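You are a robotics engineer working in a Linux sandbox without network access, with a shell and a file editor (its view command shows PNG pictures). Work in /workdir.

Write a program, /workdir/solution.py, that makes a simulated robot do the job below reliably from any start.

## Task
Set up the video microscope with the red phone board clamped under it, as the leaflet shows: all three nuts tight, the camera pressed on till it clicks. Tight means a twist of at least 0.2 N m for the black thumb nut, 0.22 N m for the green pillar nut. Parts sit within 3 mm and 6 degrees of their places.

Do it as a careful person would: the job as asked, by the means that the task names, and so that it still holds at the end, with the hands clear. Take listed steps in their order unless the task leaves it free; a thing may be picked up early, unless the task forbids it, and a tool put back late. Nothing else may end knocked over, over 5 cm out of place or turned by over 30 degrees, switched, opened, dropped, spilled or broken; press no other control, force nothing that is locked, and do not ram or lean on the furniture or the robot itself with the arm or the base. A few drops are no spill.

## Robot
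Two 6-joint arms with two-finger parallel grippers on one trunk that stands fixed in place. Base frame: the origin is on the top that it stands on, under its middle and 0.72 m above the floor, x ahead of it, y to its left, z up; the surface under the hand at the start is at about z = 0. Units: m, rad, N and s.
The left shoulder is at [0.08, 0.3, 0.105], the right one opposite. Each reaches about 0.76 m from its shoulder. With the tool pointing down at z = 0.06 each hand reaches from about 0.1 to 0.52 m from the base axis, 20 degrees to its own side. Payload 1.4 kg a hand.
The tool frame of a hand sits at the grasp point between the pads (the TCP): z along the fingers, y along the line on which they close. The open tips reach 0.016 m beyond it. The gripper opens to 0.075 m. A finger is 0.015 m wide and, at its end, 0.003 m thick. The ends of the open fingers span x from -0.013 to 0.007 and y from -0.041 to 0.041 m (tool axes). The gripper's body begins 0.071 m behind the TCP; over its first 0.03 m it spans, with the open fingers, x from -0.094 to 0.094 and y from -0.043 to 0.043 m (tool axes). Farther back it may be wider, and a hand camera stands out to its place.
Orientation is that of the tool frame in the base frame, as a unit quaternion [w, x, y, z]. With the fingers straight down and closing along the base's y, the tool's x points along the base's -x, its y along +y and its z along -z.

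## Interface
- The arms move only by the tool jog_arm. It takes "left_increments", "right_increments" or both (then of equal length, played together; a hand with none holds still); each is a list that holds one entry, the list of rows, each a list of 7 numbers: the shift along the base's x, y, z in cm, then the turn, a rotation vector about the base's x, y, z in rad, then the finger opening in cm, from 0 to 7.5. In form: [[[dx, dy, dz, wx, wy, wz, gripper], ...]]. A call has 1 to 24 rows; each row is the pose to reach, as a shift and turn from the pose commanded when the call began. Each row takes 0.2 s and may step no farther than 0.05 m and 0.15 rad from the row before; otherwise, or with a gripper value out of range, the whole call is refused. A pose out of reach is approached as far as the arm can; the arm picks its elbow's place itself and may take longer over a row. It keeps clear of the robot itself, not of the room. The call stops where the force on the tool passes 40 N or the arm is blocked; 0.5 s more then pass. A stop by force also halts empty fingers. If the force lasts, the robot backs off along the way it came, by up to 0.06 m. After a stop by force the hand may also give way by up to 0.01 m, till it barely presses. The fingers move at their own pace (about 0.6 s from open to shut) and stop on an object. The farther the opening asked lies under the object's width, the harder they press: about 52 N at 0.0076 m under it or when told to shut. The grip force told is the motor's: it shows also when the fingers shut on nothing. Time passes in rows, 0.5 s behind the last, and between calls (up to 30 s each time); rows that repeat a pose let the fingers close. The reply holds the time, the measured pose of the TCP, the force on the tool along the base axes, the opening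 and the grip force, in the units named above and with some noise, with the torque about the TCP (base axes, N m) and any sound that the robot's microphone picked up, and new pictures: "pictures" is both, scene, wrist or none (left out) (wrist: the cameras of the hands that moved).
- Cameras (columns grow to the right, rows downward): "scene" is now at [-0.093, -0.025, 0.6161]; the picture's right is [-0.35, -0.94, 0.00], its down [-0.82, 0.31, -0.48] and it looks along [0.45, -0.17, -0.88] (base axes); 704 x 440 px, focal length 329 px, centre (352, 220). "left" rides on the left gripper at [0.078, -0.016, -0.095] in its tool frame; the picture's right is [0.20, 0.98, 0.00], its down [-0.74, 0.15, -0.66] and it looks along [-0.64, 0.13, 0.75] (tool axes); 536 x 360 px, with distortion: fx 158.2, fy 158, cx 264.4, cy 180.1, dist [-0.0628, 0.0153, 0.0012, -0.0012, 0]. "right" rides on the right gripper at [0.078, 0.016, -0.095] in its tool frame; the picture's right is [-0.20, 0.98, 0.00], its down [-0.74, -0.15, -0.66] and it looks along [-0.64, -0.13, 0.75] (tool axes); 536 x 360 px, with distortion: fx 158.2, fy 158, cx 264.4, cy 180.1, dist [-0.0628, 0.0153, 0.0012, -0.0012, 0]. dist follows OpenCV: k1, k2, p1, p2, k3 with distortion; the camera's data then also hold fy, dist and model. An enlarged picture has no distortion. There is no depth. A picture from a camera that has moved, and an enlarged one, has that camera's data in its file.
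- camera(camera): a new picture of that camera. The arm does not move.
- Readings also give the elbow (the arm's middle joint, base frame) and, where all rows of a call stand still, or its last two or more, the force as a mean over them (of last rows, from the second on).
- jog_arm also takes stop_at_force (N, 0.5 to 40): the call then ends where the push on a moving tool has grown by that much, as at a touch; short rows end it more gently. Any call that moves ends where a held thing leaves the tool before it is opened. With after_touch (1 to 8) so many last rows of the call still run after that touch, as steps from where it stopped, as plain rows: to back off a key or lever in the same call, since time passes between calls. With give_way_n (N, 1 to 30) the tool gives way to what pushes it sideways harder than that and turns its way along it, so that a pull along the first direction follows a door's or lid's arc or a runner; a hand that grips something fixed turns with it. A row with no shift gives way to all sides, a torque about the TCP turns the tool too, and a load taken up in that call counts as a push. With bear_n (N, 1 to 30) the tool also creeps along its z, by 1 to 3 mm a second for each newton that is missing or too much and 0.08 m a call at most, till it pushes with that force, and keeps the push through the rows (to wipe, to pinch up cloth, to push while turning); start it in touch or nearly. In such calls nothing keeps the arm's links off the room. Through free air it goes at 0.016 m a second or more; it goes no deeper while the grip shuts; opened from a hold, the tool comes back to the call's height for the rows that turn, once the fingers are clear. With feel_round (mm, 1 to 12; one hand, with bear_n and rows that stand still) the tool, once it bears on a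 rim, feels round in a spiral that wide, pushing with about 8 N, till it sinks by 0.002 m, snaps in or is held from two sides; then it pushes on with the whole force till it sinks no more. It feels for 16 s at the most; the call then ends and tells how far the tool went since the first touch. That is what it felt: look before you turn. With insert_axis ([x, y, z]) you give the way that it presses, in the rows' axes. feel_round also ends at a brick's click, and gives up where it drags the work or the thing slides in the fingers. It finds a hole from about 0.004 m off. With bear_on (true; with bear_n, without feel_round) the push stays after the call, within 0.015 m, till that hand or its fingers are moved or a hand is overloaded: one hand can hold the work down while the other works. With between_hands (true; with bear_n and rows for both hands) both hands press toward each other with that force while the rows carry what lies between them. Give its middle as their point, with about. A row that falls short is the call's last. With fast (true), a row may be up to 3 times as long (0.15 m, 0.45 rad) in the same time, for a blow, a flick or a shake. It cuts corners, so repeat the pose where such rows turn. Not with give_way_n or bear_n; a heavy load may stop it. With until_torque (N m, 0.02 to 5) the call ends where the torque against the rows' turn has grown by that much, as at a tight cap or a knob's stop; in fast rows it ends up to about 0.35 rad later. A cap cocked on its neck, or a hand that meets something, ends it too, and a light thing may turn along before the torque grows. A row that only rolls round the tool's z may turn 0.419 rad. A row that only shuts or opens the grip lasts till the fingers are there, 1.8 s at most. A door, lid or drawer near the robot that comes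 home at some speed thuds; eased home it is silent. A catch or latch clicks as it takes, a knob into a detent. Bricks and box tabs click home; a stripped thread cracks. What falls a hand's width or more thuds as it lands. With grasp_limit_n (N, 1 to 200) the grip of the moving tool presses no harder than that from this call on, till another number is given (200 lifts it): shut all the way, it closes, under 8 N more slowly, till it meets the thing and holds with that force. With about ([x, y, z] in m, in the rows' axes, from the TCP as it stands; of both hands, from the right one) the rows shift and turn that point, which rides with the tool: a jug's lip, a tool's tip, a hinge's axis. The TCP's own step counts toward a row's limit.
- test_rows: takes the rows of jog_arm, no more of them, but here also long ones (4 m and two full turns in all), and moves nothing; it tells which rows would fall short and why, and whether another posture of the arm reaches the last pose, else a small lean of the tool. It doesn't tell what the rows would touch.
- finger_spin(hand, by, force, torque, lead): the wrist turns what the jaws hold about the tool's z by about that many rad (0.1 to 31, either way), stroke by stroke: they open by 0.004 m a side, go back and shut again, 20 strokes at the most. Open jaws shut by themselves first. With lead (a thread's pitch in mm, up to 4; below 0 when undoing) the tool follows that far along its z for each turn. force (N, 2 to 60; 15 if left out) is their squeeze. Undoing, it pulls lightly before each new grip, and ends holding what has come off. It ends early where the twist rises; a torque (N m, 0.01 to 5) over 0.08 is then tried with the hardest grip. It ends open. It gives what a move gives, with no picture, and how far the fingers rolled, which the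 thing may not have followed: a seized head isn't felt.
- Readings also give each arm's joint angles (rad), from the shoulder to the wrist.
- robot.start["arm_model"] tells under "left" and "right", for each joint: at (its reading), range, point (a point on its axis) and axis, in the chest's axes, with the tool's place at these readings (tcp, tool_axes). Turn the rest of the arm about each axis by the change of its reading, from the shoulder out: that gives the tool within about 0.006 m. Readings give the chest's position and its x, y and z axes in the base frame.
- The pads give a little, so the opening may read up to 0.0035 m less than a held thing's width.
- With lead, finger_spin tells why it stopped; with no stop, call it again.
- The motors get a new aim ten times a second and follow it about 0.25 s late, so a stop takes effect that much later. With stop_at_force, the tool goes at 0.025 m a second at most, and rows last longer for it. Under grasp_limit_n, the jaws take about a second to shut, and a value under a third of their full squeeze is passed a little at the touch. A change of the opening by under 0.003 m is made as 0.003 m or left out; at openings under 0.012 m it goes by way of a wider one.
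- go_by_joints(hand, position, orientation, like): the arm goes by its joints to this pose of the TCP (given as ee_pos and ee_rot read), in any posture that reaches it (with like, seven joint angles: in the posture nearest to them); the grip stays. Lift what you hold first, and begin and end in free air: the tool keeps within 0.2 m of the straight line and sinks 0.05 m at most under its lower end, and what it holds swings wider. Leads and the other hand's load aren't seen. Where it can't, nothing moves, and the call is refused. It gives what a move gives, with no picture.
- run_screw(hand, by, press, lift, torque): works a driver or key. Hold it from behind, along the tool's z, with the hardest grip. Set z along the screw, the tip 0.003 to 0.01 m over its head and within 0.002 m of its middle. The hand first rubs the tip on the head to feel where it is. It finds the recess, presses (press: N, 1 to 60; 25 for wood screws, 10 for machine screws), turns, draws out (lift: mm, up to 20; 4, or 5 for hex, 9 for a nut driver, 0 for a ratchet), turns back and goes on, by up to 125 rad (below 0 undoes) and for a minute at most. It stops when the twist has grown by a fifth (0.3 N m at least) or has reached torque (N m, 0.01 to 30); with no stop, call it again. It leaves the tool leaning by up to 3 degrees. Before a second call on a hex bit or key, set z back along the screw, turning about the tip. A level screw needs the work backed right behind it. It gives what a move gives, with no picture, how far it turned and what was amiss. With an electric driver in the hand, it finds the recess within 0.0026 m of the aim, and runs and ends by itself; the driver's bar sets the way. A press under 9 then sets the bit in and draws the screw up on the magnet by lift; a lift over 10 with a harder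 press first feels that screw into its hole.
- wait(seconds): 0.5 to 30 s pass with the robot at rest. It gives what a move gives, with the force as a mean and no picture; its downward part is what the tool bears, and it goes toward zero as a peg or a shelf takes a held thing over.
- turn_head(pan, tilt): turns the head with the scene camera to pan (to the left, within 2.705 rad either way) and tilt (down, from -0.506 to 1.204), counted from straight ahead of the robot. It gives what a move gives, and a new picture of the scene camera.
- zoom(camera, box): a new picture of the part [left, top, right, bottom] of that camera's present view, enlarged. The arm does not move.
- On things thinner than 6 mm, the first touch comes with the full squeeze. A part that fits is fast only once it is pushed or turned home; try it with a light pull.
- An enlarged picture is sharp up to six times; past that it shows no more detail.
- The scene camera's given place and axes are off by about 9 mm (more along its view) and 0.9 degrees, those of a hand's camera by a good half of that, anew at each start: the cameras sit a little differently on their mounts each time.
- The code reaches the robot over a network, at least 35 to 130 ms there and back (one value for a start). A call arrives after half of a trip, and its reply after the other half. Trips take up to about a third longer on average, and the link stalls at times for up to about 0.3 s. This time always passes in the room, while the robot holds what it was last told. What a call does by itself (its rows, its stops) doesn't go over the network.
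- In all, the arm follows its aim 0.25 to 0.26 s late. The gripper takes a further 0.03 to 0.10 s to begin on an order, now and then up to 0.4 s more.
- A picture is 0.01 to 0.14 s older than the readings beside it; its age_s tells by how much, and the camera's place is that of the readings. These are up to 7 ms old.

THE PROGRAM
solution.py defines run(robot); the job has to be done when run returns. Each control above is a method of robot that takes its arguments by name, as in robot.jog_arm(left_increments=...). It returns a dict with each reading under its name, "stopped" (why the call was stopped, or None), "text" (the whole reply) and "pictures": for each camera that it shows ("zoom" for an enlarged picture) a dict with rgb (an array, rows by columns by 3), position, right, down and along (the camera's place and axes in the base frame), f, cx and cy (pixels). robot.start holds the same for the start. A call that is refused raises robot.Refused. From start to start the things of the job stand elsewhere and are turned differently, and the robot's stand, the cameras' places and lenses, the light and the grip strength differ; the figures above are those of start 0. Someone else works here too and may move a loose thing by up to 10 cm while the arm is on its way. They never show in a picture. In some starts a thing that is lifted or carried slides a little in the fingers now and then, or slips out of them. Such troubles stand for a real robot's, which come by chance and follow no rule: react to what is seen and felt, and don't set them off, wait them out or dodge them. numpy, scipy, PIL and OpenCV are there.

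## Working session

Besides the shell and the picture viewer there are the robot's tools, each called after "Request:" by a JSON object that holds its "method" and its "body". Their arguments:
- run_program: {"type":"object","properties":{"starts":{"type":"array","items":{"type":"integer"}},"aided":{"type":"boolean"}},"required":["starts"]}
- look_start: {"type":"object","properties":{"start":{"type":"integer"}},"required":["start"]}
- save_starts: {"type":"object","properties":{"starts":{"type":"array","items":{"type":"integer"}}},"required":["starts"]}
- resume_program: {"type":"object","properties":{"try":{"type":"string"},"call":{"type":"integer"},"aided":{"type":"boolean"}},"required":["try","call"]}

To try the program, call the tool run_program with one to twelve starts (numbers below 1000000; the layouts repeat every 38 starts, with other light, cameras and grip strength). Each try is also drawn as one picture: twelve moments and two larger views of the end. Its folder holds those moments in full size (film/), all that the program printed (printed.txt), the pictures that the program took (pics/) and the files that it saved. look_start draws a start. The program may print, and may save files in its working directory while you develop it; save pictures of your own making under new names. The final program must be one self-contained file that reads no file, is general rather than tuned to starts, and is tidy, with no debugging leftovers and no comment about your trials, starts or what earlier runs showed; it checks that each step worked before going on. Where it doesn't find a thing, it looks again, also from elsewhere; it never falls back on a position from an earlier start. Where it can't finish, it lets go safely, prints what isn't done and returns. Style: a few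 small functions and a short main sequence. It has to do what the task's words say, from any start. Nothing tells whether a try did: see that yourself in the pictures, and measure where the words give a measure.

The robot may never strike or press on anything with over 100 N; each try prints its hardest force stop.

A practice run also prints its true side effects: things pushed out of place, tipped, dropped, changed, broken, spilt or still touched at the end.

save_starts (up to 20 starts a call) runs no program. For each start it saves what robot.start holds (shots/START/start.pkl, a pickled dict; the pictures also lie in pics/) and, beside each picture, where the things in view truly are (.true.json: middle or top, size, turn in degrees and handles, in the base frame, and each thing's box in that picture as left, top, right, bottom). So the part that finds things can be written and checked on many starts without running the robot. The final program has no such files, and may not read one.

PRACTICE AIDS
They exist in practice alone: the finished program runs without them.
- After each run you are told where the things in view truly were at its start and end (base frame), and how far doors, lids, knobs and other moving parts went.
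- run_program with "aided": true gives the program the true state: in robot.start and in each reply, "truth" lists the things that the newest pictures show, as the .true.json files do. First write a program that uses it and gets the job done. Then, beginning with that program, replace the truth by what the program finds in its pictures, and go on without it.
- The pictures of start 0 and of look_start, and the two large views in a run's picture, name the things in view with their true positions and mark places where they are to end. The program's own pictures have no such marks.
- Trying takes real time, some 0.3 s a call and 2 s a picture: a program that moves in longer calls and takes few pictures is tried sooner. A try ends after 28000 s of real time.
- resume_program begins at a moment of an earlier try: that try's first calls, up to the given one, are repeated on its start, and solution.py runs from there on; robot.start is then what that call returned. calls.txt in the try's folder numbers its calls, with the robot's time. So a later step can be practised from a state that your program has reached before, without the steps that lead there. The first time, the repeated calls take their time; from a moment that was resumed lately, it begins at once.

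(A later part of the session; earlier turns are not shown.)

```bash
cd /workdir && cat dev/src/20_vision.py dev/src/25_search.py
```

```text
# ---------------------------------------------------------------- fitting models to pictures

class View:
    """An undistorted picture and the pose T of its camera."""

    def __init__(self, picture, T=None):
        self.f, self.centre = picture['f'], np.array([picture['cx'], picture['cy']]) - 0.5
        self.told = pose(1000 * np.array(picture['position']),
                         rot(rotvec(np.array([picture['right'], picture['down'], picture['along']]).T)))
        self.T = self.told if T is None else T
        rgb = np.ascontiguousarray(picture['rgb'], np.float32)
        if picture.get('dist') is not None:
            K = np.array([[self.f, 0, self.centre[0]], [0, picture['fy'], self.centre[1]], [0, 0, 1]])
            rgb = cv2.undistort(rgb, K, np.array(picture['dist'], float), None, np.r_[K[:1], [[0, self.f, K[1, 2]]], K[2:]])
        self.rgb, self.size, self.blurred = rgb, np.array(rgb.shape[1::-1]), {}

    def project(self, points):
        v = (points - self.T[:3, 3]) @ self.T[:3, :3]
        return self.f * v[..., :2] / np.maximum(v[..., 2:], 1e-3) + self.centre

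    def rays(self, pixels):
        v = (np.asarray(pixels, float) - self.centre) / self.f
        return unit(np.concatenate([v, np.ones_like(v[..., :1])], -1)) @ self.T[:3, :3].T

    def on_level(self, pixels, z):
        rays = self.rays(pixels)
        return self.T[:3, 3] + rays * (z - self.T[2, 3]) / np.minimum(rays[..., 2:], -1e-3)

    def scale(self, point):
        """Pixels per mm at that point."""
        return self.f / max((point - self.T[:3, 3]) @ self.T[:3, 2], 20.0)

    def inside(self, pixels, margin=3):
        return ((pixels > margin) & (pixels < self.size - 1 - margin)).all(-1)

    def colours(self, pixels, blur=0.7):
        if blur not in self.blurred:
            self.blurred[blur] = cv2.GaussianBlur(self.rgb, (0, 0), blur)
        at = np.asarray(pixels, np.float32)
        grid = at if at.ndim == 3 else at[None]
        found = cv2.remap(self.blurred[blur], grid, None, cv2.INTER_LINEAR, borderMode=cv2.BORDER_REPLICATE)
        return found.reshape(at.shape[:-1] + (3,))


class Edges:
    """Those edge points of a shape at pose T that the view should show, and the change of colour across each."""

    def __init__(self, view, shape, T, others=(), most=420):
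        eye = apply(inv(T), view.T[:3, 3])
        sight = unit(shape.points - eye)
        front1, front2 = dots(sight, shape.n1) < 0, dots(sight, shape.n2) < 0
        outline = front1 != front2
        clear = (shape.points[:, 2] > 0.2) | (T[2, 3] > 9.5)        # a contact shadow blurs the foot of what rests
        rows = np.flatnonzero(clear & (outline | (front1 & (dots(shape.n1, shape.n2) < 0.85))))
        rows = rows[view.inside(view.project(apply(T, shape.points[rows])), 4)]
        reach = np.cumsum(shape.length[rows] * np.linalg.norm(np.cross(shape.along[rows], sight[rows]), axis=1))
        step = max(3.0 / view.scale(apply(T, shape.middle)), reach[-1] / (2 * most) if len(rows) else 0)
        rows = rows[np.diff(reach // step, prepend=0) > 0]
        both = shape.n1[rows] + shape.n2[rows]
        grazed = unit(np.cross(shape.along[rows], sight[rows]))
        grazed = np.where(outline[rows, None], grazed * np.sign(dots(grazed, both))[:, None], unit(both))
        rounding = shape.fillet[rows, None] * (grazed - both / (1 + dots(shape.n1[rows], shape.n2[rows]))[:, None])
        sharp = apply(T, shape.points[rows])
        pixels = view.project(sharp)
        tangent = unit(view.project(sharp + 0.1 * shape.along[rows] @ T[:3, :3].T) - pixels)
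        normal = tangent[:, ::-1] * (1, -1)
        rays = view.rays(np.concatenate([pixels, pixels + 1.6 * normal, pixels - 1.6 * normal]))
        depth, colour, owner = (a.reshape(3, len(rows), *a.shape[1:]) for a in cast([(shape, T), *others], view.T[:3, 3], rays))
        distance = np.linalg.norm(sharp - view.T[:3, 3], axis=1)
        hidden = (depth[0] < distance - 0.6) | ((owner[1:] > 0) & (depth[1:] < distance - 3)).any(0)
        change = colour[1] - colour[2]
        keep = ~hidden & (np.linalg.norm(change, axis=1) > 0.16 * colour[1:].mean((0, 2)) + 8) & (owner[1:] == 0).any(0)
        self.view, self.rows, self.normal, self.change = view, rows[keep], normal[keep], change[keep]
        self.local = (shape.points[rows] + rounding)[keep]
        self.outer = (owner[1:] != 0).any(0)[keep]

    def jacobian(self, T):
        """Pixels of the points, and how they shift across their edges as T is moved."""
        view, points = self.view, apply(T, self.local)
        v = (points - view.T[:3, 3]) @ view.T[:3, :3]
        slope = np.c_[self.normal, -dots(self.normal, v[:, :2]) / v[:, 2]] * view.f / v[:, 2:] @ view.T[:3, :3].T
        return view.project(points), np.c_[slope, np.cross(points - T[:3, 3], slope)]

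    def response(self, pixels, half, blur):
        """How much the picture looks like the expected edge at pixels (points x places x 2); may exceed 1."""
        across = half * self.normal[:, None]
        a, b = self.view.colours(pixels + across, blur), self.view.colours(pixels - across, blur)
        along = dots(a - b, unit(self.change)[:, None])
        agreement = np.maximum(along, 0) / (np.linalg.norm(a - b, axis=2) + 1e-3)
        return np.maximum(along, 0) * agreement / (6 + 0.075 * (a + b).mean(2))

    def peaks(self, T, reach):
        """Offsets across each edge at which the picture has an edge like it, and their weights."""
        pixels, _ = self.jacobian(T)
        steps = np.arange(-reach, reach + 1.0)
        line = pixels[:, None] + steps[None, :, None] * self.normal[:, None]
        sideways = (self.normal[:, ::-1] * (1.5, -1.5))[:, None]
        profile = sum(self.view.colours(line + k * sideways) for k in (-1, 0, 1)) / 3
        slope = profile[:, 2:] - profile[:, :-2]
        along = np.maximum(dots(slope, unit(self.change)[:, None]), 0)
        left, mid, right = along[:, :-2], along[:, 1:-1], along[:, 2:]
        strength = mid ** 2 / (np.linalg.norm(slope[:, 1:-1], axis=2) + 1e-3) / (5 + 0.1 * profile[:, 2:-2].mean(2))
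        weight = np.where((mid >= left) & (mid > right), strength ** 2 / (1 + strength ** 2), 0)
        offset = steps[2:-2] + np.clip((right - left) / (2 * (2 * mid - left - right) + 1e-6), -0.5, 0.5)
        best = np.argsort(-weight, axis=1)[:, :5]
        return pixels, np.take_along_axis(offset, best, 1), np.take_along_axis(weight, best, 1)


@dataclass
class Fit:
    T: np.ndarray
    score: float = 0.0                                      # share of the expected edges that were found
    count: int = 0                                          # edge points in sight
    middle: np.ndarray = None                               # where those lie
    info: np.ndarray = None                                 # inverse covariance from the picture
    pull: np.ndarray = None                                 # info times the move that the picture alone asks for


def search_near(view, shape, T, cov, others):
    """The best pose on a grid over what cov allows round T, and the grid's step in pixels."""
    edges = Edges(view, shape, T, others, most=45)
    if len(edges.local) < 6:
        return T, 0.0
    root = np.linalg.cholesky(cov)
    _, sizes, ways = np.linalg.svd(edges.jacobian(T)[1] @ root / math.sqrt(len(edges.local)), full_matrices=False)
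    step = 2.5
    while np.prod(2 * np.round(3.2 * sizes / step) + 1) > 4000:
        step *= 1.2
    grid = np.meshgrid(*[np.arange(-n, n + 1) * step / max(size, 1e-6) for size in sizes for n in [round(3.2 * size / step)]])
    grid = np.stack(grid, -1).reshape(-1, 6)
    moves, points = grid @ ways @ root.T, apply(T, edges.local)[:, None]
    response = edges.response(view.project(points + moves[:, :3] + np.cross(moves[:, 3:], points - T[:3, 3])), 0.7 * step, round(step) / 2)
    best = np.argmax((response ** 2 / (1 + response ** 2)).mean(0) - 0.006 * dots(grid, grid))
    return moved(T, moves[best]), step


def refine(view, shape, T, prior, cov, others=(), reaches=(10, 5)):
    """Moves T till the shape's edges lie on those of the picture; prior and cov tell what was known before."""
    stiffness = np.linalg.inv(cov)
    for reach in reaches:
        edges = Edges(view, shape, T, others)
        if len(edges.local) < 6:
            return Fit(T)
        start, offset, weight = edges.peaks(T, reach + 2)
        noise = (0.3 ** 2 + (0.08 * view.scale(apply(T, edges.local.mean(0)))) ** 2) * max(1, len(start) / 25)
        for sigma in np.geomspace(max(reach / 2.5, 1.2), 0.9, 7):
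            pixels, J = edges.jacobian(T)
            miss = offset - dots(pixels - start, edges.normal)[:, None]
            like = weight * np.exp(-0.5 * (miss / sigma) ** 2)
            share = like / (like.sum(1, keepdims=True) + 0.12) / (noise * sigma)
            info, pull = (J.T * share.sum(1)) @ J, J.T @ (share * miss).sum(1)
            step = np.linalg.solve(info + stiffness, pull + stiffness @ gap(T, prior))
            T = moved(T, step)
    support = np.minimum((weight * np.exp(-0.5 * (miss / 1.3) ** 2)).max(1) / 0.6, 1)
    return Fit(T, float(support.mean()), len(support), apply(T, edges.local.mean(0)), info, pull - info @ step)


def locate(view, shape, T, cov, others):
    """Fits the shape to the picture, wherever cov allows it to be round T."""
    start, step = search_near(view, shape, T, cov, others)
    return refine(view, shape, start, T, cov, others, (round(2 * step) + 2, 5))


# ---------------------------------------------------------------- finding things by colour and outline

def tones(rgb):
    """Colours as two ratios and a brightness, all logarithmic."""
    v = np.log(np.asarray(rgb, np.float32) + 15)
    return np.stack([v[..., 0] - v[..., 1], v[..., 2] - v[..., 1], v.max(-1)], -1)


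def likeness(seen, expected):
    """How well tones agree, from 0 to 1, allowing for shade and shine."""
    d = seen - expected
    width = 0.085 + 0.2 * np.hypot(expected[..., 0], expected[..., 1])
    return np.exp(-0.5 * ((d[..., 0] ** 2 + d[..., 1] ** 2) / width ** 2 + (d[..., 2] / 0.5) ** 2))


TABLE_GRID = np.array([(x, y, 0.0) for x in range(-60, 760, 20) for y in range(-900, 700, 20)])


class Survey:
    """A wide view of the table, and which of its pixels show the bare mat, the robot, or a thing already found."""

    def __init__(self, view, robot_bodies):
        self.view = view
        self.robot = np.zeros(view.rgb.shape[:2], bool)
        for shape, T in robot_bodies:
            for solid in shape.solids:
                self.robot |= self.outline(solid, T, 3)
        pixels = view.project(TABLE_GRID)
        colours = view.colours(pixels[view.inside(pixels)])
        greenish = colours[likeness(tones(colours), tones(TABLE_COLOUR)) > 0.2]
        self.tones = tones(cv2.GaussianBlur(view.rgb, (0, 0), 1.0) * TABLE_COLOUR / np.median(greenish, axis=0))
        d = self.tones - tones(TABLE_COLOUR)
        self.mat = (np.hypot(d[..., 0], d[..., 1]) < 0.085) & (d[..., 2] > -0.9) & (d[..., 2] < 0.4)
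        self.explained, self.covered = self.robot.copy(), np.zeros_like(self.robot)

    def outline(self, solid, T, margin):
        mask, corners = np.zeros(self.robot.shape, np.uint8), apply(T, solid.corners)
        corners = corners[(corners - self.view.T[:3, 3]) @ self.view.T[:3, 2] > 15]
        if len(corners):
            hull = cv2.convexHull(np.clip(self.view.project(corners), -20000, 20000).astype(np.int32))
            cv2.fillConvexPoly(mask, hull, 1)
            cv2.polylines(mask, [hull], True, 1, int(2 * margin * self.view.scale(corners.mean(0))) + 1)
        return mask > 0

    def explain(self, shape, T):
        for solid in shape.solids:
            mask = self.outline(solid, T, 4)
            self.covered |= mask
            self.explained[mask] |= likeness(self.tones[mask], tones(0.85 * solid.colour)) > 0.1

    def lookup(self, image, pixels):
        at = np.clip(np.round(pixels).astype(int), 0, self.view.size - 1)
        return image[at[..., 1], at[..., 0]]

    def candidates(self, shape, T, most):
        """Places where about as much of the shape's colours shows as it would give, the likeliest first."""
        middle = apply(T, shape.middle)
        grid = np.stack(np.meshgrid(np.arange(-80, 800, 3.0), np.arange(-950, 750, 3.0), middle[2:]), -1)[:, :, 0]
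        pixels = self.view.project(grid)
        seen = self.lookup(self.tones, pixels)
        like = np.max([likeness(seen, tones(0.85 * np.array(c))) for c in {tuple(s.colour) for s in shape.solids if s.radius > 0.4 * shape.radius}
                       | {tuple(shape.solids[0].colour)}], 0)
        like *= self.view.inside(pixels) & ~self.lookup(self.explained, pixels) & ~self.lookup(self.mat, pixels)
        size = shape.radius / 3
        strength = ndimage.gaussian_filter(like, 0.45 * size) - ndimage.gaussian_filter(like, 1.1 * size)
        strength *= ndimage.gaussian_filter(self.lookup(self.mat, pixels) * 1.0, 1.2 * size) > 0.15
        peaks = (strength == ndimage.maximum_filter(strength, int(size) + 3)) & (strength > max(0.02, 0.25 * strength.max()))
        return grid[peaks][np.argsort(-strength[peaks])[:most]]

    def agreement(self, shape, T, shifts):
        """How much the picture looks like the shape at T, for each of these level shifts."""
        view, middle = self.view, apply(T, shape.middle)
        corners, rim = view.project(apply(T, shape.corners)), 5 * view.scale(middle)
        lo, hi = corners.min(0) - rim, corners.max(0) + rim
        step = math.sqrt(np.prod(hi - lo) / 400)
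        pixels = np.stack(np.meshgrid(np.arange(lo[0], hi[0], step), np.arange(lo[1], hi[1], step)), -1)
        _, colour, owner = cast([(shape, T)], view.T[:3, 3], view.rays(pixels.reshape(-1, 2)))
        inside = (owner == 0).reshape(pixels.shape[:2])
        distance, nearest = ndimage.distance_transform_edt(~inside, return_indices=True)
        used = distance <= max(rim / step, 1)
        expected, inside = tones(colour).reshape(*inside.shape, 3)[nearest[0], nearest[1]][used], inside[used]
        at = pixels[used] + (view.project(middle + shifts) - view.project(middle))[:, None]
        like = likeness(self.lookup(self.tones, at), expected) * ~self.lookup(self.mat, at)
        like = np.where(self.lookup(self.explained, at) | ~view.inside(at, 0), 0.25, like)
        return like[:, inside].mean(1) - 0.7 * like[:, ~inside].mean(1)

    def find(self, shape, rest, symmetry, others, most=8):
        """The best fit of a shape that lies as rest says, turned any way, with its merit."""
        reach = np.linspace(-1, 1, 9) * max(0.3 * shape.radius, 8)
        shifts = np.array([(x, y, 0) for x in reach for y in reach])
        turns = np.arange(0, 2 * PI / symmetry, min(11 / shape.radius, 0.26))
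        guesses = []
        for place in self.candidates(shape, rest, most):
            for turn in turns:
                T = pose(R=rz(turn)) @ rest
                T[:2, 3] += (place - apply(T, shape.middle))[:2]
                agreement = self.agreement(shape, T, shifts)
                guesses.append((agreement.max(), pose(shifts[agreement.argmax()]) @ T))
        best, tried = (0.0, None), []
        for _, T in sorted(guesses, key=lambda guess: -guess[0]):
            if len(tried) < 6 and all(norm(gap(T, U) * (1, 1, 1, 0, 0, 30)) > 14 for U in tried):
                tried.append(T)
                doubt = max(2.5, 0.04 * shape.radius)
                fit = locate(self.view, shape, T, spread((doubt, doubt, 2), (0.012, 0.012, 0.07 if len(turns) > 1 else 0.001)), others)
                merit = fit.score * self.agreement(shape, fit.T, np.zeros((1, 3)))[0] * (fit.count > 12)
                best = max(best, (merit, fit), key=lambda found: found[0])
        return best
```

```bash
cd /workdir && cat dev/src/30_kin.py dev/src/40_belief.py dev/src/50_arm.py
```

```text
# ---------------------------------------------------------------- kinematics

SIDE = {'left': 1, 'right': -1}
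UPPER_ARM, FOREARM, FOREARM_BEND, WRIST, HAND = 264.0, 252.2, 0.2405, 74.0, np.array([44.0, 0.0, 166.3])
Q_LOW = np.array([-2.58, -1.535, 0.035, -1.535, -1.535, -2.059])
Q_HIGH = np.array([2.58, 2.059, 3.054, 1.535, 1.535, 2.059])


def links(hand, q):
    """The shoulder, elbow, wrist and hand points, and the tool's pose, at these joint angles."""
    R = rz(q[0])
    shoulder = np.array([60, 300 * SIDE[hand], 105]) + 20 * R[:, 0]
    elbow = shoulder + UPPER_ARM * (R @ ry(q[1])[:, 2])
    wrist = elbow + FOREARM * (R @ ry(q[1] + q[2] - FOREARM_BEND)[:, 2])
    R = R @ ry(q[1] + q[2] + q[3])
    root = wrist + WRIST * R[:, 2]
    R = R @ rx(q[4]) @ rz(q[5])
    return shoulder, elbow, wrist, root, pose(root + R @ HAND, R)


def fk(hand, q):
    return links(hand, q)[4]


def ik(hand, T):
    """Joint angles for that tool pose (limits are not checked), or None out of reach."""
    w = T[:3, 3] - T[:3, :3] @ HAND - (60, 300 * SIDE[hand], 105)
    turn = math.atan2(w[1], w[0])
    M = rz(-turn) @ T[:3, :3]
    pitch = math.atan2(M[0, 2], M[2, 2]) % (2 * PI)
    out, up = math.hypot(w[0], w[1]) - 20 - WRIST * math.sin(pitch), w[2] - WRIST * math.cos(pitch)
    c = (out * out + up * up - UPPER_ARM ** 2 - FOREARM ** 2) / (2 * UPPER_ARM * FOREARM)
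    if abs(c) > 1:
        return None
    bend = math.acos(c)
    lean = math.atan2(out, up) - math.atan2(FOREARM * math.sin(bend), UPPER_ARM + FOREARM * c)
    bend += FOREARM_BEND
    return np.array([turn, lean, bend, pitch - lean - bend, -math.asin(np.clip(M[1, 2], -1, 1)), math.atan2(M[1, 0], M[1, 1])])


def jacobian(hand, q):
    """The tool's move (shift, turn) for each joint's turn."""
    shoulder, elbow, wrist, root, T = links(hand, q)
    R = rz(q[0])
    axes = np.array([UP, R[:, 1], R[:, 1], R[:, 1], R @ ry(q[1] + q[2] + q[3])[:, 0], T[:3, 2]])
    points = np.array([shoulder - 20 * R[:, 0], shoulder, elbow, wrist, root, root])
    return np.c_[np.cross(axes, T[:3, 3] - points), axes].T


# ---------------------------------------------------------------- what is known, and how well

def lever(r):
    """Turns a rigid move about one point into the same move about a point r farther on."""
    return np.block([[np.eye(3), np.cross(r, np.eye(3))], [np.zeros((3, 3)), np.eye(3)]])


def both(R):
    return np.kron(np.eye(2), R)


def spread(shift, turn):
    """The covariance of a move with those errors, each one number or three."""
    return np.diag(np.r_[np.broadcast_to(shift, 3), np.broadcast_to(turn, 3)] ** 2)


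class Belief:
    """A Kalman filter over the errors of the joint readings, of the cameras' mounts and of all things' poses."""
    SIZE = 6 * 32

    def __init__(self):
        self.P, self.owners, self.used = np.zeros((self.SIZE, self.SIZE)), [], 0

    def claim(self, owner, cov):
        slot = slice(self.used, self.used + len(cov))
        self.P[slot, slot], self.used = cov, slot.stop
        self.owners.append(owner)
        return slot

    def observe(self, H, info, pull):
        """Takes in a measurement of H x, given as its information and that times its deviation."""
        gain = self.P @ H.T @ np.linalg.inv(np.eye(len(H)) + info @ H @ self.P @ H.T)
        change = gain @ pull
        self.P = self.P - gain @ info @ H @ self.P
        self.P = (self.P + self.P.T) / 2
        for owner in self.owners:
            owner.nudge(change[owner.slot])

    def fade(self, slot, kept, cov):
        """Keeps only that share of what is known in the slot, and adds new doubt."""
        self.P[slot] *= np.reshape(kept, (-1, 1))
        self.P[:, slot] *= kept
        self.P[slot, slot] += cov


class Frame:
    """An uncertain pose that rides on a parent frame (None: the base)."""

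    def __init__(self, belief, parent, local, cov):
        self.belief, self.parent, self.local, self.slot = belief, parent, local, belief.claim(self, cov)

    @property
    def T(self):
        return self.local if self.parent is None else self.parent.T @ self.local

    def nudge(self, change):
        self.local = moved(self.local, change)

    def slope(self, other=None):
        """How its pose moves with each of the filter's unknowns, in the base frame or as seen from another."""
        H = np.zeros((6, Belief.SIZE))
        H[:, self.slot] = np.eye(6) if self.parent is None else both(self.parent.T[:3, :3])
        for frame, sign in ((self.parent, 1), (other, -1)):
            if frame is not None:
                H += sign * lever(self.T[:3, 3] - frame.T[:3, 3]) @ frame.slope()
        return H

    def doubt(self, other=None):
        H = self.slope(other)
        return H @ self.belief.P @ H.T

    def loosen(self, cov):
        self.belief.fade(self.slot, 1.0, cov)

    def put(self, parent, T, cov):
        """Forgets where it was."""
        self.parent, self.local = parent, T if parent is None else inv(parent.T) @ T
        self.belief.fade(self.slot, 0.0, cov)

    def attach(self, parent):
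        """From now on it rides on that frame."""
        back, A = np.eye(4) if parent is None else inv(parent.T), np.eye(Belief.SIZE)
        A[self.slot] = both(back[:3, :3]) @ self.slope(parent)
        self.belief.P = A @ self.belief.P @ A.T
        self.parent, self.local = parent, back @ self.T


# ---------------------------------------------------------------- arms and cameras

JOINT_ERROR = np.array([0.015, 0.015, 0.018, 0.035, 0.035, 0.05])     # how far the joints may be from their readings
JOINT_PLAY = np.array([0.004, 0.002, 0.002, 0.003, 0.003, 0.004])     # and how far that changes from move to move
PARKED = np.array([0.0, -0.8, 1.3, 0.7, 0.0, 0.0])
WIDE_OPEN = 75.0


class Stopped(Trouble):
    """A move ended before its last row."""


class Arm:
    """One arm. Its poses and joint angles are true ones, as far as they are known, not those that it reads."""

    def __init__(self, robot, belief, hand):
        self.robot, self.belief, self.hand = robot, belief, hand
        self.errors, self.slot = np.zeros(12), belief.claim(self, np.diag(np.r_[JOINT_ERROR, JOINT_PLAY] ** 2))
        self.read(robot.start)
        self.aim, self.opening, self.held = self.reading, WIDE_OPEN, None
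        self.camera = Camera(robot, belief, hand, self, spread(4.5, 0.006))

    def read(self, reply):
        j, mirror = reply[self.hand + '_joint angles'], -SIDE[self.hand]
        q = np.array([mirror * j[0], j[1], j[3], j[4], mirror * (j[5] - PI / 2), mirror * j[6]])
        J, miss = jacobian(self.hand, q)[:3], 1000 * np.array(reply[self.hand + '_ee_pos']) - fk(self.hand, q)[:3, 3]
        self.reading = q + J.T @ np.linalg.solve(J @ J.T + np.eye(3) * 200 ** 2, miss)
        self.width, self.squeeze = 1000 * reply[self.hand + '_width'], reply[self.hand + '_grasp_force']
        self.force = np.array(reply.get(self.hand + '_mean force', reply[self.hand + '_ft_force']))
        self.torque = np.array(reply[self.hand + '_torque'])

    @property
    def offset(self):
        return self.errors[:6] + self.errors[6:]

    @property
    def q(self):
        return self.reading + self.offset

    @property
    def T(self):
        return fk(self.hand, self.q)

    @property
    def aimed(self):
        """Where the tool would come to rest if nothing held it back."""
        return fk(self.hand, self.aim + self.offset)

    def nudge(self, change):
        self.errors = self.errors + change

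    def slope(self):
        H = np.zeros((6, Belief.SIZE))
        H[:, self.slot] = np.tile(jacobian(self.hand, self.q), 2)
        return H

    def leeway(self, q):
        """How far the joints are from their ends."""
        return min((q - self.offset - Q_LOW).min(), (Q_HIGH - q + self.offset).min())

    def solve(self, T, margin=0.02):
        q = ik(self.hand, T)
        return q if q is not None and self.leeway(q) > margin and q[2] > 0.45 else None

    def take(self, reply):
        """Takes in the readings after a move."""
        before = self.reading
        self.read(reply)
        kept = 0.9 * np.exp(-np.abs(self.reading - before) / 0.04)
        self.errors[6:] *= kept
        self.belief.fade(slice(self.slot.start + 6, self.slot.stop), kept, np.diag(JOINT_PLAY ** 2 * (1 - kept ** 2)))

    def send(self, path, **options):
        """Runs through these joint angles, one row each."""
        for start in range(0, len(path), 24):
            aims, begin = [q - self.offset for q in path[start:start + 24]], fk(self.hand, self.aim)
            rows = [[*map(float, gap(begin, fk(self.hand, q)) * (0.1, 0.1, 0.1, 1, 1, 1)), self.opening / 10] for q in aims]
            reply = self.robot.jog_arm(**{self.hand + '_increments': [rows]}, **options)
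            self.take(reply)
            self.aim = aims[-1]
            if reply['stopped'] or 'out of reach' in reply['text']:
                self.aim = self.reading
                raise Stopped(reply['stopped'] or 'a pose was out of reach')

    def along(self, T, step=25.0, turn=0.1, start=None):
        """Joint angles on the straight line to T."""
        start = self.aimed if start is None else start
        way = gap(start, T)
        count = int(max(norm(way[:3]) / step, norm(way[3:]) / turn)) + 1
        path = [self.solve(moved(start, way * (k + 1) / count), -0.01) for k in range(count)]
        if any(q is None for q in path):
            raise Trouble('a pose is out of reach')
        return path

    def line(self, T, step=25.0, **options):
        self.send(self.along(T, step), **options)

    def swing(self, q):
        """Goes straight in joint angles."""
        self.send(joint_steps(self.hand, self.aim + self.offset, q, 36.0, 0.13)[1:])

    def settle(self, T, step=12.0):
        """Goes to T through free air and ends with a dying shake, so that friction leaves no error."""
        path = self.along(T, step)
        self.send(path + [path[-1] + shake for shake in (0.011, -0.009, 0.007, -0.005, 0.0035, -0.002, 0, 0)])
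        lag = self.reading - self.aim
        self.aim = self.aim + lag * (0.4 if norm(gap(self.T, T)[:3]) < 1.2 else 0.9)

    def grip(self, opening, force=None):
        self.opening = opening
        self.send([self.aim + self.offset] * (6 if force else 2), **({'grasp_limit_n': force} if force else {}))

    def bodies(self):
        """The arm as it stands, as shapes with their poses; the hand's come first."""
        q = self.q
        shoulder, elbow, _, _, T = links(self.hand, q)
        return [(fingers(round(self.width), 1.5), T), (PALM, T), (FORE_LINK, pose(elbow, rz(q[0]) @ ry(q[1] + q[2]))),
                (UPPER_LINK, pose(shoulder, rz(q[0]) @ ry(q[1]))), (FOOT, pose((60, 300 * SIDE[self.hand], 0)))]

    def balls(self, q, opening):
        """Balls that fill the arm at those joint angles, six for its links first."""
        _, elbow, wrist, _, T = links(self.hand, q)
        hand = hand_balls(round(opening))
        return np.r_[np.c_[np.linspace(elbow, wrist, 6), np.linspace(55, 42, 6)], np.c_[apply(T, hand[:, :3]), hand[:, 3]]]


def joint_steps(hand, a, b, step, turn):
    """Joint angles from a to b, close enough that the tool goes and turns no farther than that between two."""
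    speeds = [jacobian(hand, a + (b - a) * share) @ (b - a) for share in (0, 0.25, 0.5, 0.75, 1)]
    count = max(max(norm(v[:3]) / step, norm(v[3:]) / turn, np.abs(b - a).max() / 0.2) for v in speeds)
    return list(np.linspace(a, b, int(count) + 2))


class Camera(Frame):
    def __init__(self, robot, belief, name, parent, cov):
        self.robot, self.name, self.lens = robot, name, robot.start['pictures'][name]
        super().__init__(belief, parent, inv(parent.T) @ View(self.lens).told, cov)
        self.size = np.array(self.lens['rgb'].shape[1::-1])

    def pixels(self, points):
        """Where the points lie in its whole picture."""
        v = apply(inv(self.T), points)
        v = np.clip(v[:, :2] / np.maximum(v[:, 2:], 1.0), -2, 2)
        k1, k2 = self.lens['dist'][:2] if 'dist' in self.lens else (0, 0)
        r2 = dots(v, v)[:, None]
        return v * (1 + k1 * r2 + k2 * r2 ** 2) * self.lens['f'] + (self.lens['cx'], self.lens['cy'])

    def enlarge(self, corner, size):
        box = [int(round(v)) for v in (*corner, *(corner + size))]
        return self.robot.zoom(camera=self.name, box=box)['pictures']['zoom']

    def zoom(self, points, margin=8.0):
        """An enlarged picture of the points."""
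        pixels = np.clip(self.pixels(points), 0, self.size)
        lo, hi = pixels.min(0), pixels.max(0)
        margin *= self.lens['f'] / norm(np.mean(points, 0) - self.T[:3, 3])
        size = self.size * np.clip(((hi - lo + 2 * margin) / self.size).max(), 1 / 6, 0.8)
        return View(self.enlarge(np.clip((lo + hi - size) / 2, 0, self.size - size), size), self.T)


class Head(Camera):
    """The scene camera; it rides on the pose that the robot tells for it."""

    def __init__(self, robot, belief):
        neck = Frame(belief, None, View(robot.start['pictures']['scene']).told, spread(0, 0))
        super().__init__(robot, belief, 'scene', neck, spread(8.0, 0.012))

    def turn(self, pan, tilt=1.0):
        picture = self.robot.turn_head(pan=pan, tilt=tilt)['pictures']['scene']
        self.parent.local = View(picture).told
        self.loosen(spread(0.2, 0.0005))
        return picture

    def mosaic(self, pan, points, times=3):
        """The whole view at that pan, pieced together from enlarged pictures where the points lie."""
        whole = self.turn(pan)
        plain = cv2.resize(np.ascontiguousarray(whole['rgb']), None, fx=times, fy=times)
        whole = dict(whole, rgb=plain.copy(), **{key: whole[key] * times for key in ('f', 'cx', 'cy')})
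        pixels, tile = self.pixels(points), self.size / times
        for cell in np.unique(pixels[((pixels > 0) & (pixels < self.size)).all(1)] // tile, axis=0):
            part = self.enlarge(np.clip(cell * tile - 2, 0, self.size - tile - 4), tile + 4)
            k = whole['f'] / part['f']
            M = np.c_[np.eye(2) * k, [whole[c] - 0.5 - k * (part[c] - 0.5) for c in ('cx', 'cy')]]
            piece = cv2.warpAffine(np.dstack([part['rgb'], np.ones(part['rgb'].shape[:2])]), M, plain.shape[1::-1])
            filled = piece[..., 3] > 0.999
            exposure = plain[filled].mean(0) / piece[filled, :3].mean(0)
            whole['rgb'][filled] = np.minimum(piece[filled, :3] * exposure, 255)
        return View(whole, self.T)

    def face(self, point):
        """Turns to the point, unless that is well in view."""
        if np.abs(self.pixels(point[None])[0] / self.size - 0.5).max() > 0.33:
            way = point - self.T[:3, 3]
            self.turn(math.atan2(way[1], way[0]), float(np.clip(math.atan2(-way[2], norm(way[:2])), 0.6, 1.15)))
```

```bash
cd /workdir && cat dev/src/60_bench.py dev/src/70_plan.py
```

```text
# ---------------------------------------------------------------- the bench: things, looking and finding a way

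ROUND = 24                                        # the symmetry given to round things
ON_TABLE = spread((25, 25, 0.1), (0.001, 0.001, 0.2))
MODEL_ERROR = spread(0.12, 0.003)


class Thing(Frame):
    """Something with a shape. It lies at height rest till it is moved, and looks the same after each 1/symmetry turn."""

    def __init__(self, belief, name, shape, symmetry=1, rest=0.0):
        super().__init__(belief, None, pose(), spread(0, 0))
        self.name, self.shape, self.symmetry, self.rest, self.found = name, shape, symmetry, rest, False

    @property
    def middle(self):
        return apply(self.T, self.shape.middle)

    @property
    def corners(self):
        return apply(self.T, self.shape.corners)

    def turns(self):
        return [pose(R=rz(2 * PI * k / self.symmetry)) for k in range(self.symmetry)]


class Clutter:
    """How far points are from whatever else stands about: all that could lie behind pixels which don't show bare mat."""
    CELL, CORNER, COUNT = 10.0, np.array([-400.0, -1100.0, 0.0]), (140, 220, 72)

    def __init__(self, surveys):
        cells = np.stack(np.meshgrid(*map(np.arange, self.COUNT), indexing='ij'), -1)[:, :, :30] * self.CELL + self.CORNER
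        free, mat = np.zeros(cells.shape[:3], bool), np.zeros(cells.shape[:2], bool)
        for survey in surveys:
            bare = cv2.morphologyEx(survey.mat.astype(np.uint8), cv2.MORPH_OPEN, np.ones((7, 7))) > 0
            clear = cv2.morphologyEx((bare | survey.covered).astype(np.uint8), cv2.MORPH_CLOSE, np.ones((5, 5))) > 0
            pixels = survey.view.project(cells)
            inside = survey.view.inside(pixels)
            free |= inside & (survey.lookup(clear, pixels) | survey.lookup(survey.robot, pixels) & (cells[..., 0] < 150))
            mat |= inside[..., 0] & survey.lookup(bare, pixels[:, :, 0])
        labels, _ = ndimage.label(ndimage.binary_opening(mat))
        rows = np.argwhere(labels == np.bincount(labels[labels > 0]).argmax())
        table = cv2.fillConvexPoly(np.zeros(mat.shape, np.uint8), cv2.convexHull(np.r_[rows, rows * (0, 1)][:, ::-1].astype(np.int32)), 1)
        height = np.where(free.any(2), np.minimum((free.argmax(2) + 1) // 2, 8), self.COUNT[2])
        height[cells[:, :, 0, 0] < 20] = 0
        self.height = ndimage.median_filter(np.where(table, height, self.COUNT[2]), 2)
        self.room = self.CELL * ndimage.distance_transform_edt(np.arange(self.COUNT[2]) >= self.height[..., None]).astype(np.float32)

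    def distance(self, points):
        return ndimage.map_coordinates(self.room, ((points - self.CORNER) / self.CELL).T, order=1, mode='nearest')


class Bench:
    def __init__(self, robot):
        self.robot, self.belief = robot, Belief()
        self.arms = [Arm(robot, self.belief, hand) for hand in SIDE]
        self.head = Head(robot, self.belief)
        self.things, self.clutter = [], None

    def add(self, thing):
        self.things.append(thing)
        return thing

    def scene(self, *without):
        return [(thing.shape, thing.T) for thing in self.things if thing.found and thing not in without]

    def robot_bodies(self):
        return [body for arm in self.arms for body in arm.bodies()] + [MAST]

    def see(self, view, camera, thing, least=0.45, others=None):
        """Fits the thing to the view and, if it is there, learns from that; tells whether it is."""
        view.T = camera.T
        if others is None:
            others = self.scene(thing) + (self.robot_bodies() if camera is self.head else camera.parent.bodies()[:1])
        fit = locate(view, thing.shape, thing.T, thing.doubt(camera) + MODEL_ERROR, others)
        if fit.count < 12 or fit.score < least:
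            return False
        carry = lever(fit.T[:3, 3] - fit.middle)
        soften = np.linalg.inv(np.eye(6) + fit.info @ carry @ MODEL_ERROR @ carry.T)
        self.belief.observe(thing.slope(camera), soften @ fit.info, soften @ (fit.pull + fit.info @ gap(thing.T, fit.T)))
        return True

    def look(self, camera, things, points=None, margin=8.0):
        """Takes one picture of the things, or of those points of them; gives those that it shows where they should be."""
        points = np.concatenate([thing.corners for thing in things]) if points is None else points
        if camera is self.head:
            camera.face(points.mean(0))
        view = camera.zoom(points, margin)
        return [thing for thing in things if self.see(view, camera, thing)]

    def clearance(self, arm, path, opening, load=None, without=()):
        """The least room round the arm, and round a load (points in the tool frame), at each of these joint angles."""
        balls = np.array([arm.balls(q, opening) for q in path])
        if load is not None:
            balls = np.concatenate([balls, [np.c_[apply(fk(arm.hand, q), load), np.zeros(len(load))] for q in path]], 1)
        radius = balls[..., 3] + np.minimum(0.3 * balls[..., 3], 5)
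        room = np.minimum(balls[..., 2] + 6, self.clutter.distance(balls[..., :3].reshape(-1, 3)).reshape(radius.shape) + 6) - radius
        other = self.arms[arm is self.arms[0]]
        for bodies, extra in ((self.scene(*without), 0), ([*other.bodies(), arm.bodies()[-1], MAST], 6)):
            for shape, T in bodies:
                local = apply(inv(T), balls[..., :3])
                near = ((local > shape.lo - radius[..., None] - 40) & (local < shape.hi + radius[..., None] + 40)).all(-1)
                room[near] = np.minimum(room[near], shape.distance(local[near]) - radius[near] - extra)
        for k, q in enumerate(path):
            upper = apply(inv(pose(links(arm.hand, q)[0], rz(q[0]) @ ry(q[1]))), balls[k, 6:, :3])
            room[k, 6:] = np.minimum(room[k, 6:], UPPER_LINK.distance(upper) - radius[k, 6:] - 6)
        return np.minimum(room.min(1), 40)

    def route(self, arm, goal):
        """Joint angles through which the arm, with what it holds, can swing to the goal."""
        held, start = arm.held, arm.aim + arm.offset
        load = None if held is None else apply(held.local, held.shape.points[::len(held.shape.points) // 70])
        opening = arm.width if held else max(arm.width, arm.opening)
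        ends = np.array([fk(arm.hand, q)[:3, 3] for q in (start, goal)])
        tight = self.clearance(arm, [start, goal], opening, load, [held]) - 2

        def free(path):
            away = np.linalg.norm(np.array([fk(arm.hand, q)[:3, 3] for q in path])[:, None] - ends, axis=2)
            return self.clearance(arm, path, opening, load, [held]) > np.minimum((tight + 0.2 * away).min(1), 24)

        tucked = [np.r_[q[0], -0.45, 1.2, 1.2, 0, q[5]] for q in (start, goal)]
        stops = [q + share * (tuck - q) - (0, rise, 0, 0, 0, 0) for q, tuck in zip((start, goal), tucked)
                 for share in (0, 0.2, 0.45, 0.9) for rise in (0, 0.15, 0.35) if share or rise]
        nodes, known, chance = [start, goal], {}, np.random.default_rng(0)
        for _ in range(6):
            stops = [q for q in stops if arm.leeway(q) > 0.03 and q[2] > 0.5]
            nodes += [q for q, ok in zip(stops, free(stops) if stops else []) if ok]
            spots = np.array([np.r_[q * (60, 60, 60, 60, 60, 40), fk(arm.hand, q)[:3, 3]] for q in nodes])
            cost = np.linalg.norm(spots[:, None] - spots, axis=2) + 40
            while True:
                for (a, b), ok in known.items():
                    cost[a, b] = cost[b, a] = cost[a, b] if ok else np.inf
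                before, chain = dijkstra(cost, indices=1, return_predecessors=True)[1], [0]
                if before[0] < 0:
                    break
                while chain[-1] != 1:
                    chain.append(before[chain[-1]])
                for a, b in zip(chain, chain[1:]):
                    if (a, b) not in known:
                        known[a, b] = free(joint_steps(arm.hand, nodes[a], nodes[b], 14.0, 0.1)).all()
                    if not known[a, b]:
                        break
                else:
                    return [nodes[k] for k in chain[1:]]
            stops = [q + chance.normal(0, size, 6) for q in (start, goal, *tucked) for size in (0.05, 0.1, 0.1, 0.2, 0.2, 0.4)]
        raise Trouble('there is no clear way for the arm')

    def travel(self, arm, q):
        """Takes the arm to those joint angles, with the other one out of the way."""
        for other in self.arms:
            if other is not arm:
                self.park(other)
        for stop in self.route(arm, q):
            arm.swing(stop)

    def park(self, arm):
        if np.abs(arm.q - PARKED).max() > 0.15:
            for stop in self.route(arm, PARKED):
                arm.swing(stop)


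# ---------------------------------------------------------------- choosing a hand and a grasp

TILTS = np.radians([-30, -20, -10, 0, 10, 20, 30, 40, 50, 60])
PAD = np.array([(x, 0, z) for x in np.linspace(-7, 7, 8) for z in np.linspace(-8, TIP, 17)])
STANDOFF = 32.0                                   # how far the hand stays back before and after a grasp


@dataclass(frozen=True)
class Pinch:
    """Where a part can be held: between faces that far apart across a level direction, with the tips down to low."""
    width: float
    low: float
    high: float
    across: float = 0.0
    at: tuple = (0.0, 0.0)
    cost: float = 0.0

    def tool(self, side, tilt):
        """The tool's pose in the part's frame; its fingers lean by tilt about the line on which they close."""
        R = rz(self.across + side * PI / 2) @ ry(PI - tilt)
        pad = PAD @ R.T
        bottom = pad[:, 2].min()
        middle = pad[pad[:, 2] - bottom < self.high - self.low].mean(0)
        return pose((self.at[0] - middle[0], self.at[1] - middle[1], self.low - bottom), R)


@dataclass
class Seat:
    """Where a part belongs on a host. It first meets its guide entry mm higher, and may be let go below let_go mm."""
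    host: Thing
    local: np.ndarray
    entry: float
    let_go: float = 0.0

    @property
    def T(self):
        return self.local if self.host is None else self.host.T @ self.local


class Part(Thing):
    def __init__(self, belief, name, shape, symmetry, pinches, seat, rest=0.0):
        super().__init__(belief, name, shape, symmetry, rest)
        self.pinches, self.seat = pinches, seat


@dataclass
class Plan:
    arm: Arm
    pinch: Pinch
    grasp: np.ndarray                             # the tool's pose in the part's frame
    cost: float
    pick_turn: np.ndarray = None                  # which of the part's like sides faces the hand, where it lies
    seat_turn: np.ndarray = None                  # and on its seat
    drop: float = 0.0                             # how far above the seat the hand has to let go


def backed(T, distance):
    return T @ pose((0, 0, -distance))


def strain(bench, arm, poses, opening, without=()):
    """A cost for taking the tool through these poses; infinite if it can't be done."""
    path = [arm.solve(T) for T in poses]
    if any(q is None for q in path):
        return np.inf
    room = bench.clearance(arm, path, opening, without=without).min()
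    leeway, stretch = min(arm.leeway(q) for q in path), min(q[2] for q in path)
    if room < 0.5:
        return np.inf
    return max(0, 1 - room / 6) + max(0, 1 - leeway / 0.15) + max(0, 0.9 - stretch) + 0.2 * abs(path[0][4]) + 0.05 * abs(path[0][5])


def pick_cost(bench, part, T, plan):
    tool = T @ plan.grasp
    return strain(bench, plan.arm, [tool, backed(tool, STANDOFF / 2), backed(tool, STANDOFF), lifted(tool, STANDOFF)], plan.pinch.width + 13)


def seat_cost(bench, part, seat, T, plan):
    """A cost for setting the part down at T from above, and the height at which it has to be let go."""
    tool, opening = T @ plan.grasp, plan.pinch.width + 8
    entering = strain(bench, plan.arm, [lifted(tool, seat.entry + rise) for rise in (0, 14)], opening, [part])
    for drop in np.arange(0, seat.let_go + 0.1, 12) if entering < np.inf else ():
        low = lifted(tool, drop)
        cost = strain(bench, plan.arm, [low, backed(low, STANDOFF), lifted(tool, (drop + seat.entry) / 2)], opening, [part])
        if cost < np.inf:
            return max(entering, cost) + 0.012 * drop, drop
    return np.inf, 0.0


def seatings(bench, part, seat):
    """All ways to hold the part that let a hand set it on that seat, the best first."""
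    plans = []
    for arm, pinch, side, tilt in product(bench.arms, part.pinches, (1, -1)[:1 + part.symmetry % 2], TILTS):
        plan = Plan(arm, pinch, pinch.tool(side, tilt), pinch.cost + (0.5 * tilt if tilt > 0 else -2 * tilt))
        (cost, plan.drop), plan.seat_turn = min(((seat_cost(bench, part, seat, seat.T @ turn, plan), turn) for turn in part.turns()),
                                                key=lambda option: option[0])
        plan.cost += cost
        if cost < np.inf:
            plans.append(plan)
    return sorted(plans, key=lambda plan: plan.cost)


def best_pick(bench, part, plans):
    """The best of these plans for the part as it lies, or None."""
    best = None
    for plan in plans:
        if best and plan.cost > best.cost:
            break
        for turn in part.turns():
            cost = plan.cost + pick_cost(bench, part, part.T @ turn, plan)
            if cost < (best.cost if best else np.inf):
                best = replace(plan, cost=cost, pick_turn=turn)
    return best


def kit(bench):
    """The stand, and the parts in the order of the leaflet."""
    def part(name, shape, symmetry, pinches, host, place, entry, let_go=0.0, turn=0.0, rest=0.0):
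        return bench.add(Part(bench.belief, name, shape, symmetry, pinches, Seat(host, pose(place, rz(turn)), entry, let_go), rest))

    def on_pillar(name, shape, symmetry, pinches, z):
        return part(name, shape, symmetry, pinches, stand, (PILLAR_X, 0, z), PILLAR_TOP - z, max(150 - z, 0))

    def by_ring(width, high):
        return [Pinch(width, 2, high, across, (-PILLAR_X, 0), 1.2) for across in np.radians([45, 67, 90, 113, 135])]

    stand = bench.add(Thing(bench.belief, 'stand', STAND))
    cradle = part('teal cradle', CRADLE, 2, [Pinch(56, 0.4, 4)], stand, (0, 0, 15), 5)
    part('red phone board', BOARD, 1, [Pinch(40, -0.2, 3)], cradle, (0, 0, 4), 3, rest=8)
    sides = ('left', STUD_Y, 0), ('right', -STUD_Y, PI)
    for side, y, turn in sides:
        part(f'{side} gold clamp', CLAMP, 1, [Pinch(20, 1, 8), Pinch(49, 2, 8, PI / 2, (0, -1.5), 0.3)], stand, (0, y, 22), STUD_TOP - 22, turn=turn)
    for side, y, _ in sides:
        part(f'{side} thumb nut', THUMB_NUT, ROUND, [Pinch(26.2, 5, 15)], stand, (0, y, 30), STUD_TOP - 30)
    on_pillar('long spacer', LONG_SPACER, 4, [Pinch(30, 37, 55), Pinch(30, 10, 55)], 15)
    on_pillar('ring lamp', LAMP, 1, [Pinch(30, 4, 22, PI / 2), *by_ring(58, 16)], 70)
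    on_pillar('orange spacer', SHORT_SPACER, 4, [Pinch(30, 3, 20)], 92)
    focus = on_pillar('focus arm', FOCUS_ARM, 1, [Pinch(30, 22, 40, PI / 2, (3, 0)), *by_ring(52, 18)], 112)
    bracket = on_pillar('monitor bracket', BRACKET, 1, [Pinch(30, 2, 24), Pinch(20.8, 2, 24, 0, (0, -45), 0.4)], 152)
    part('washer', WASHER, ROUND, [Pinch(32, 0.4, 5)], stand, (PILLAR_X, 0, 176), PILLAR_TOP - 176)
    part('green nut', PILLAR_NUT, ROUND, [Pinch(34.2, 5, 15)], stand, (PILLAR_X, 0, 181), PILLAR_TOP - 181)
    lens = part('zoom lens', LENS, ROUND, [Pinch(44, 44, 66)], focus, (-PILLAR_X, 0, -17), 35)
    part('blue camera', CAMERA, ROUND, [Pinch(44, 8, 36)], lens, (0, 0, 75.5), 10.5)
    part('monitor', MONITOR, 1, [Pinch(14, low, 78, 0, (0, y), 0.004 * abs(y)) for low in (55, 24) for y in (0, 35, -35)],
         bracket, (0, -84.3, 5), 19, rest=4)
    return stand, bench.things[1:]
```

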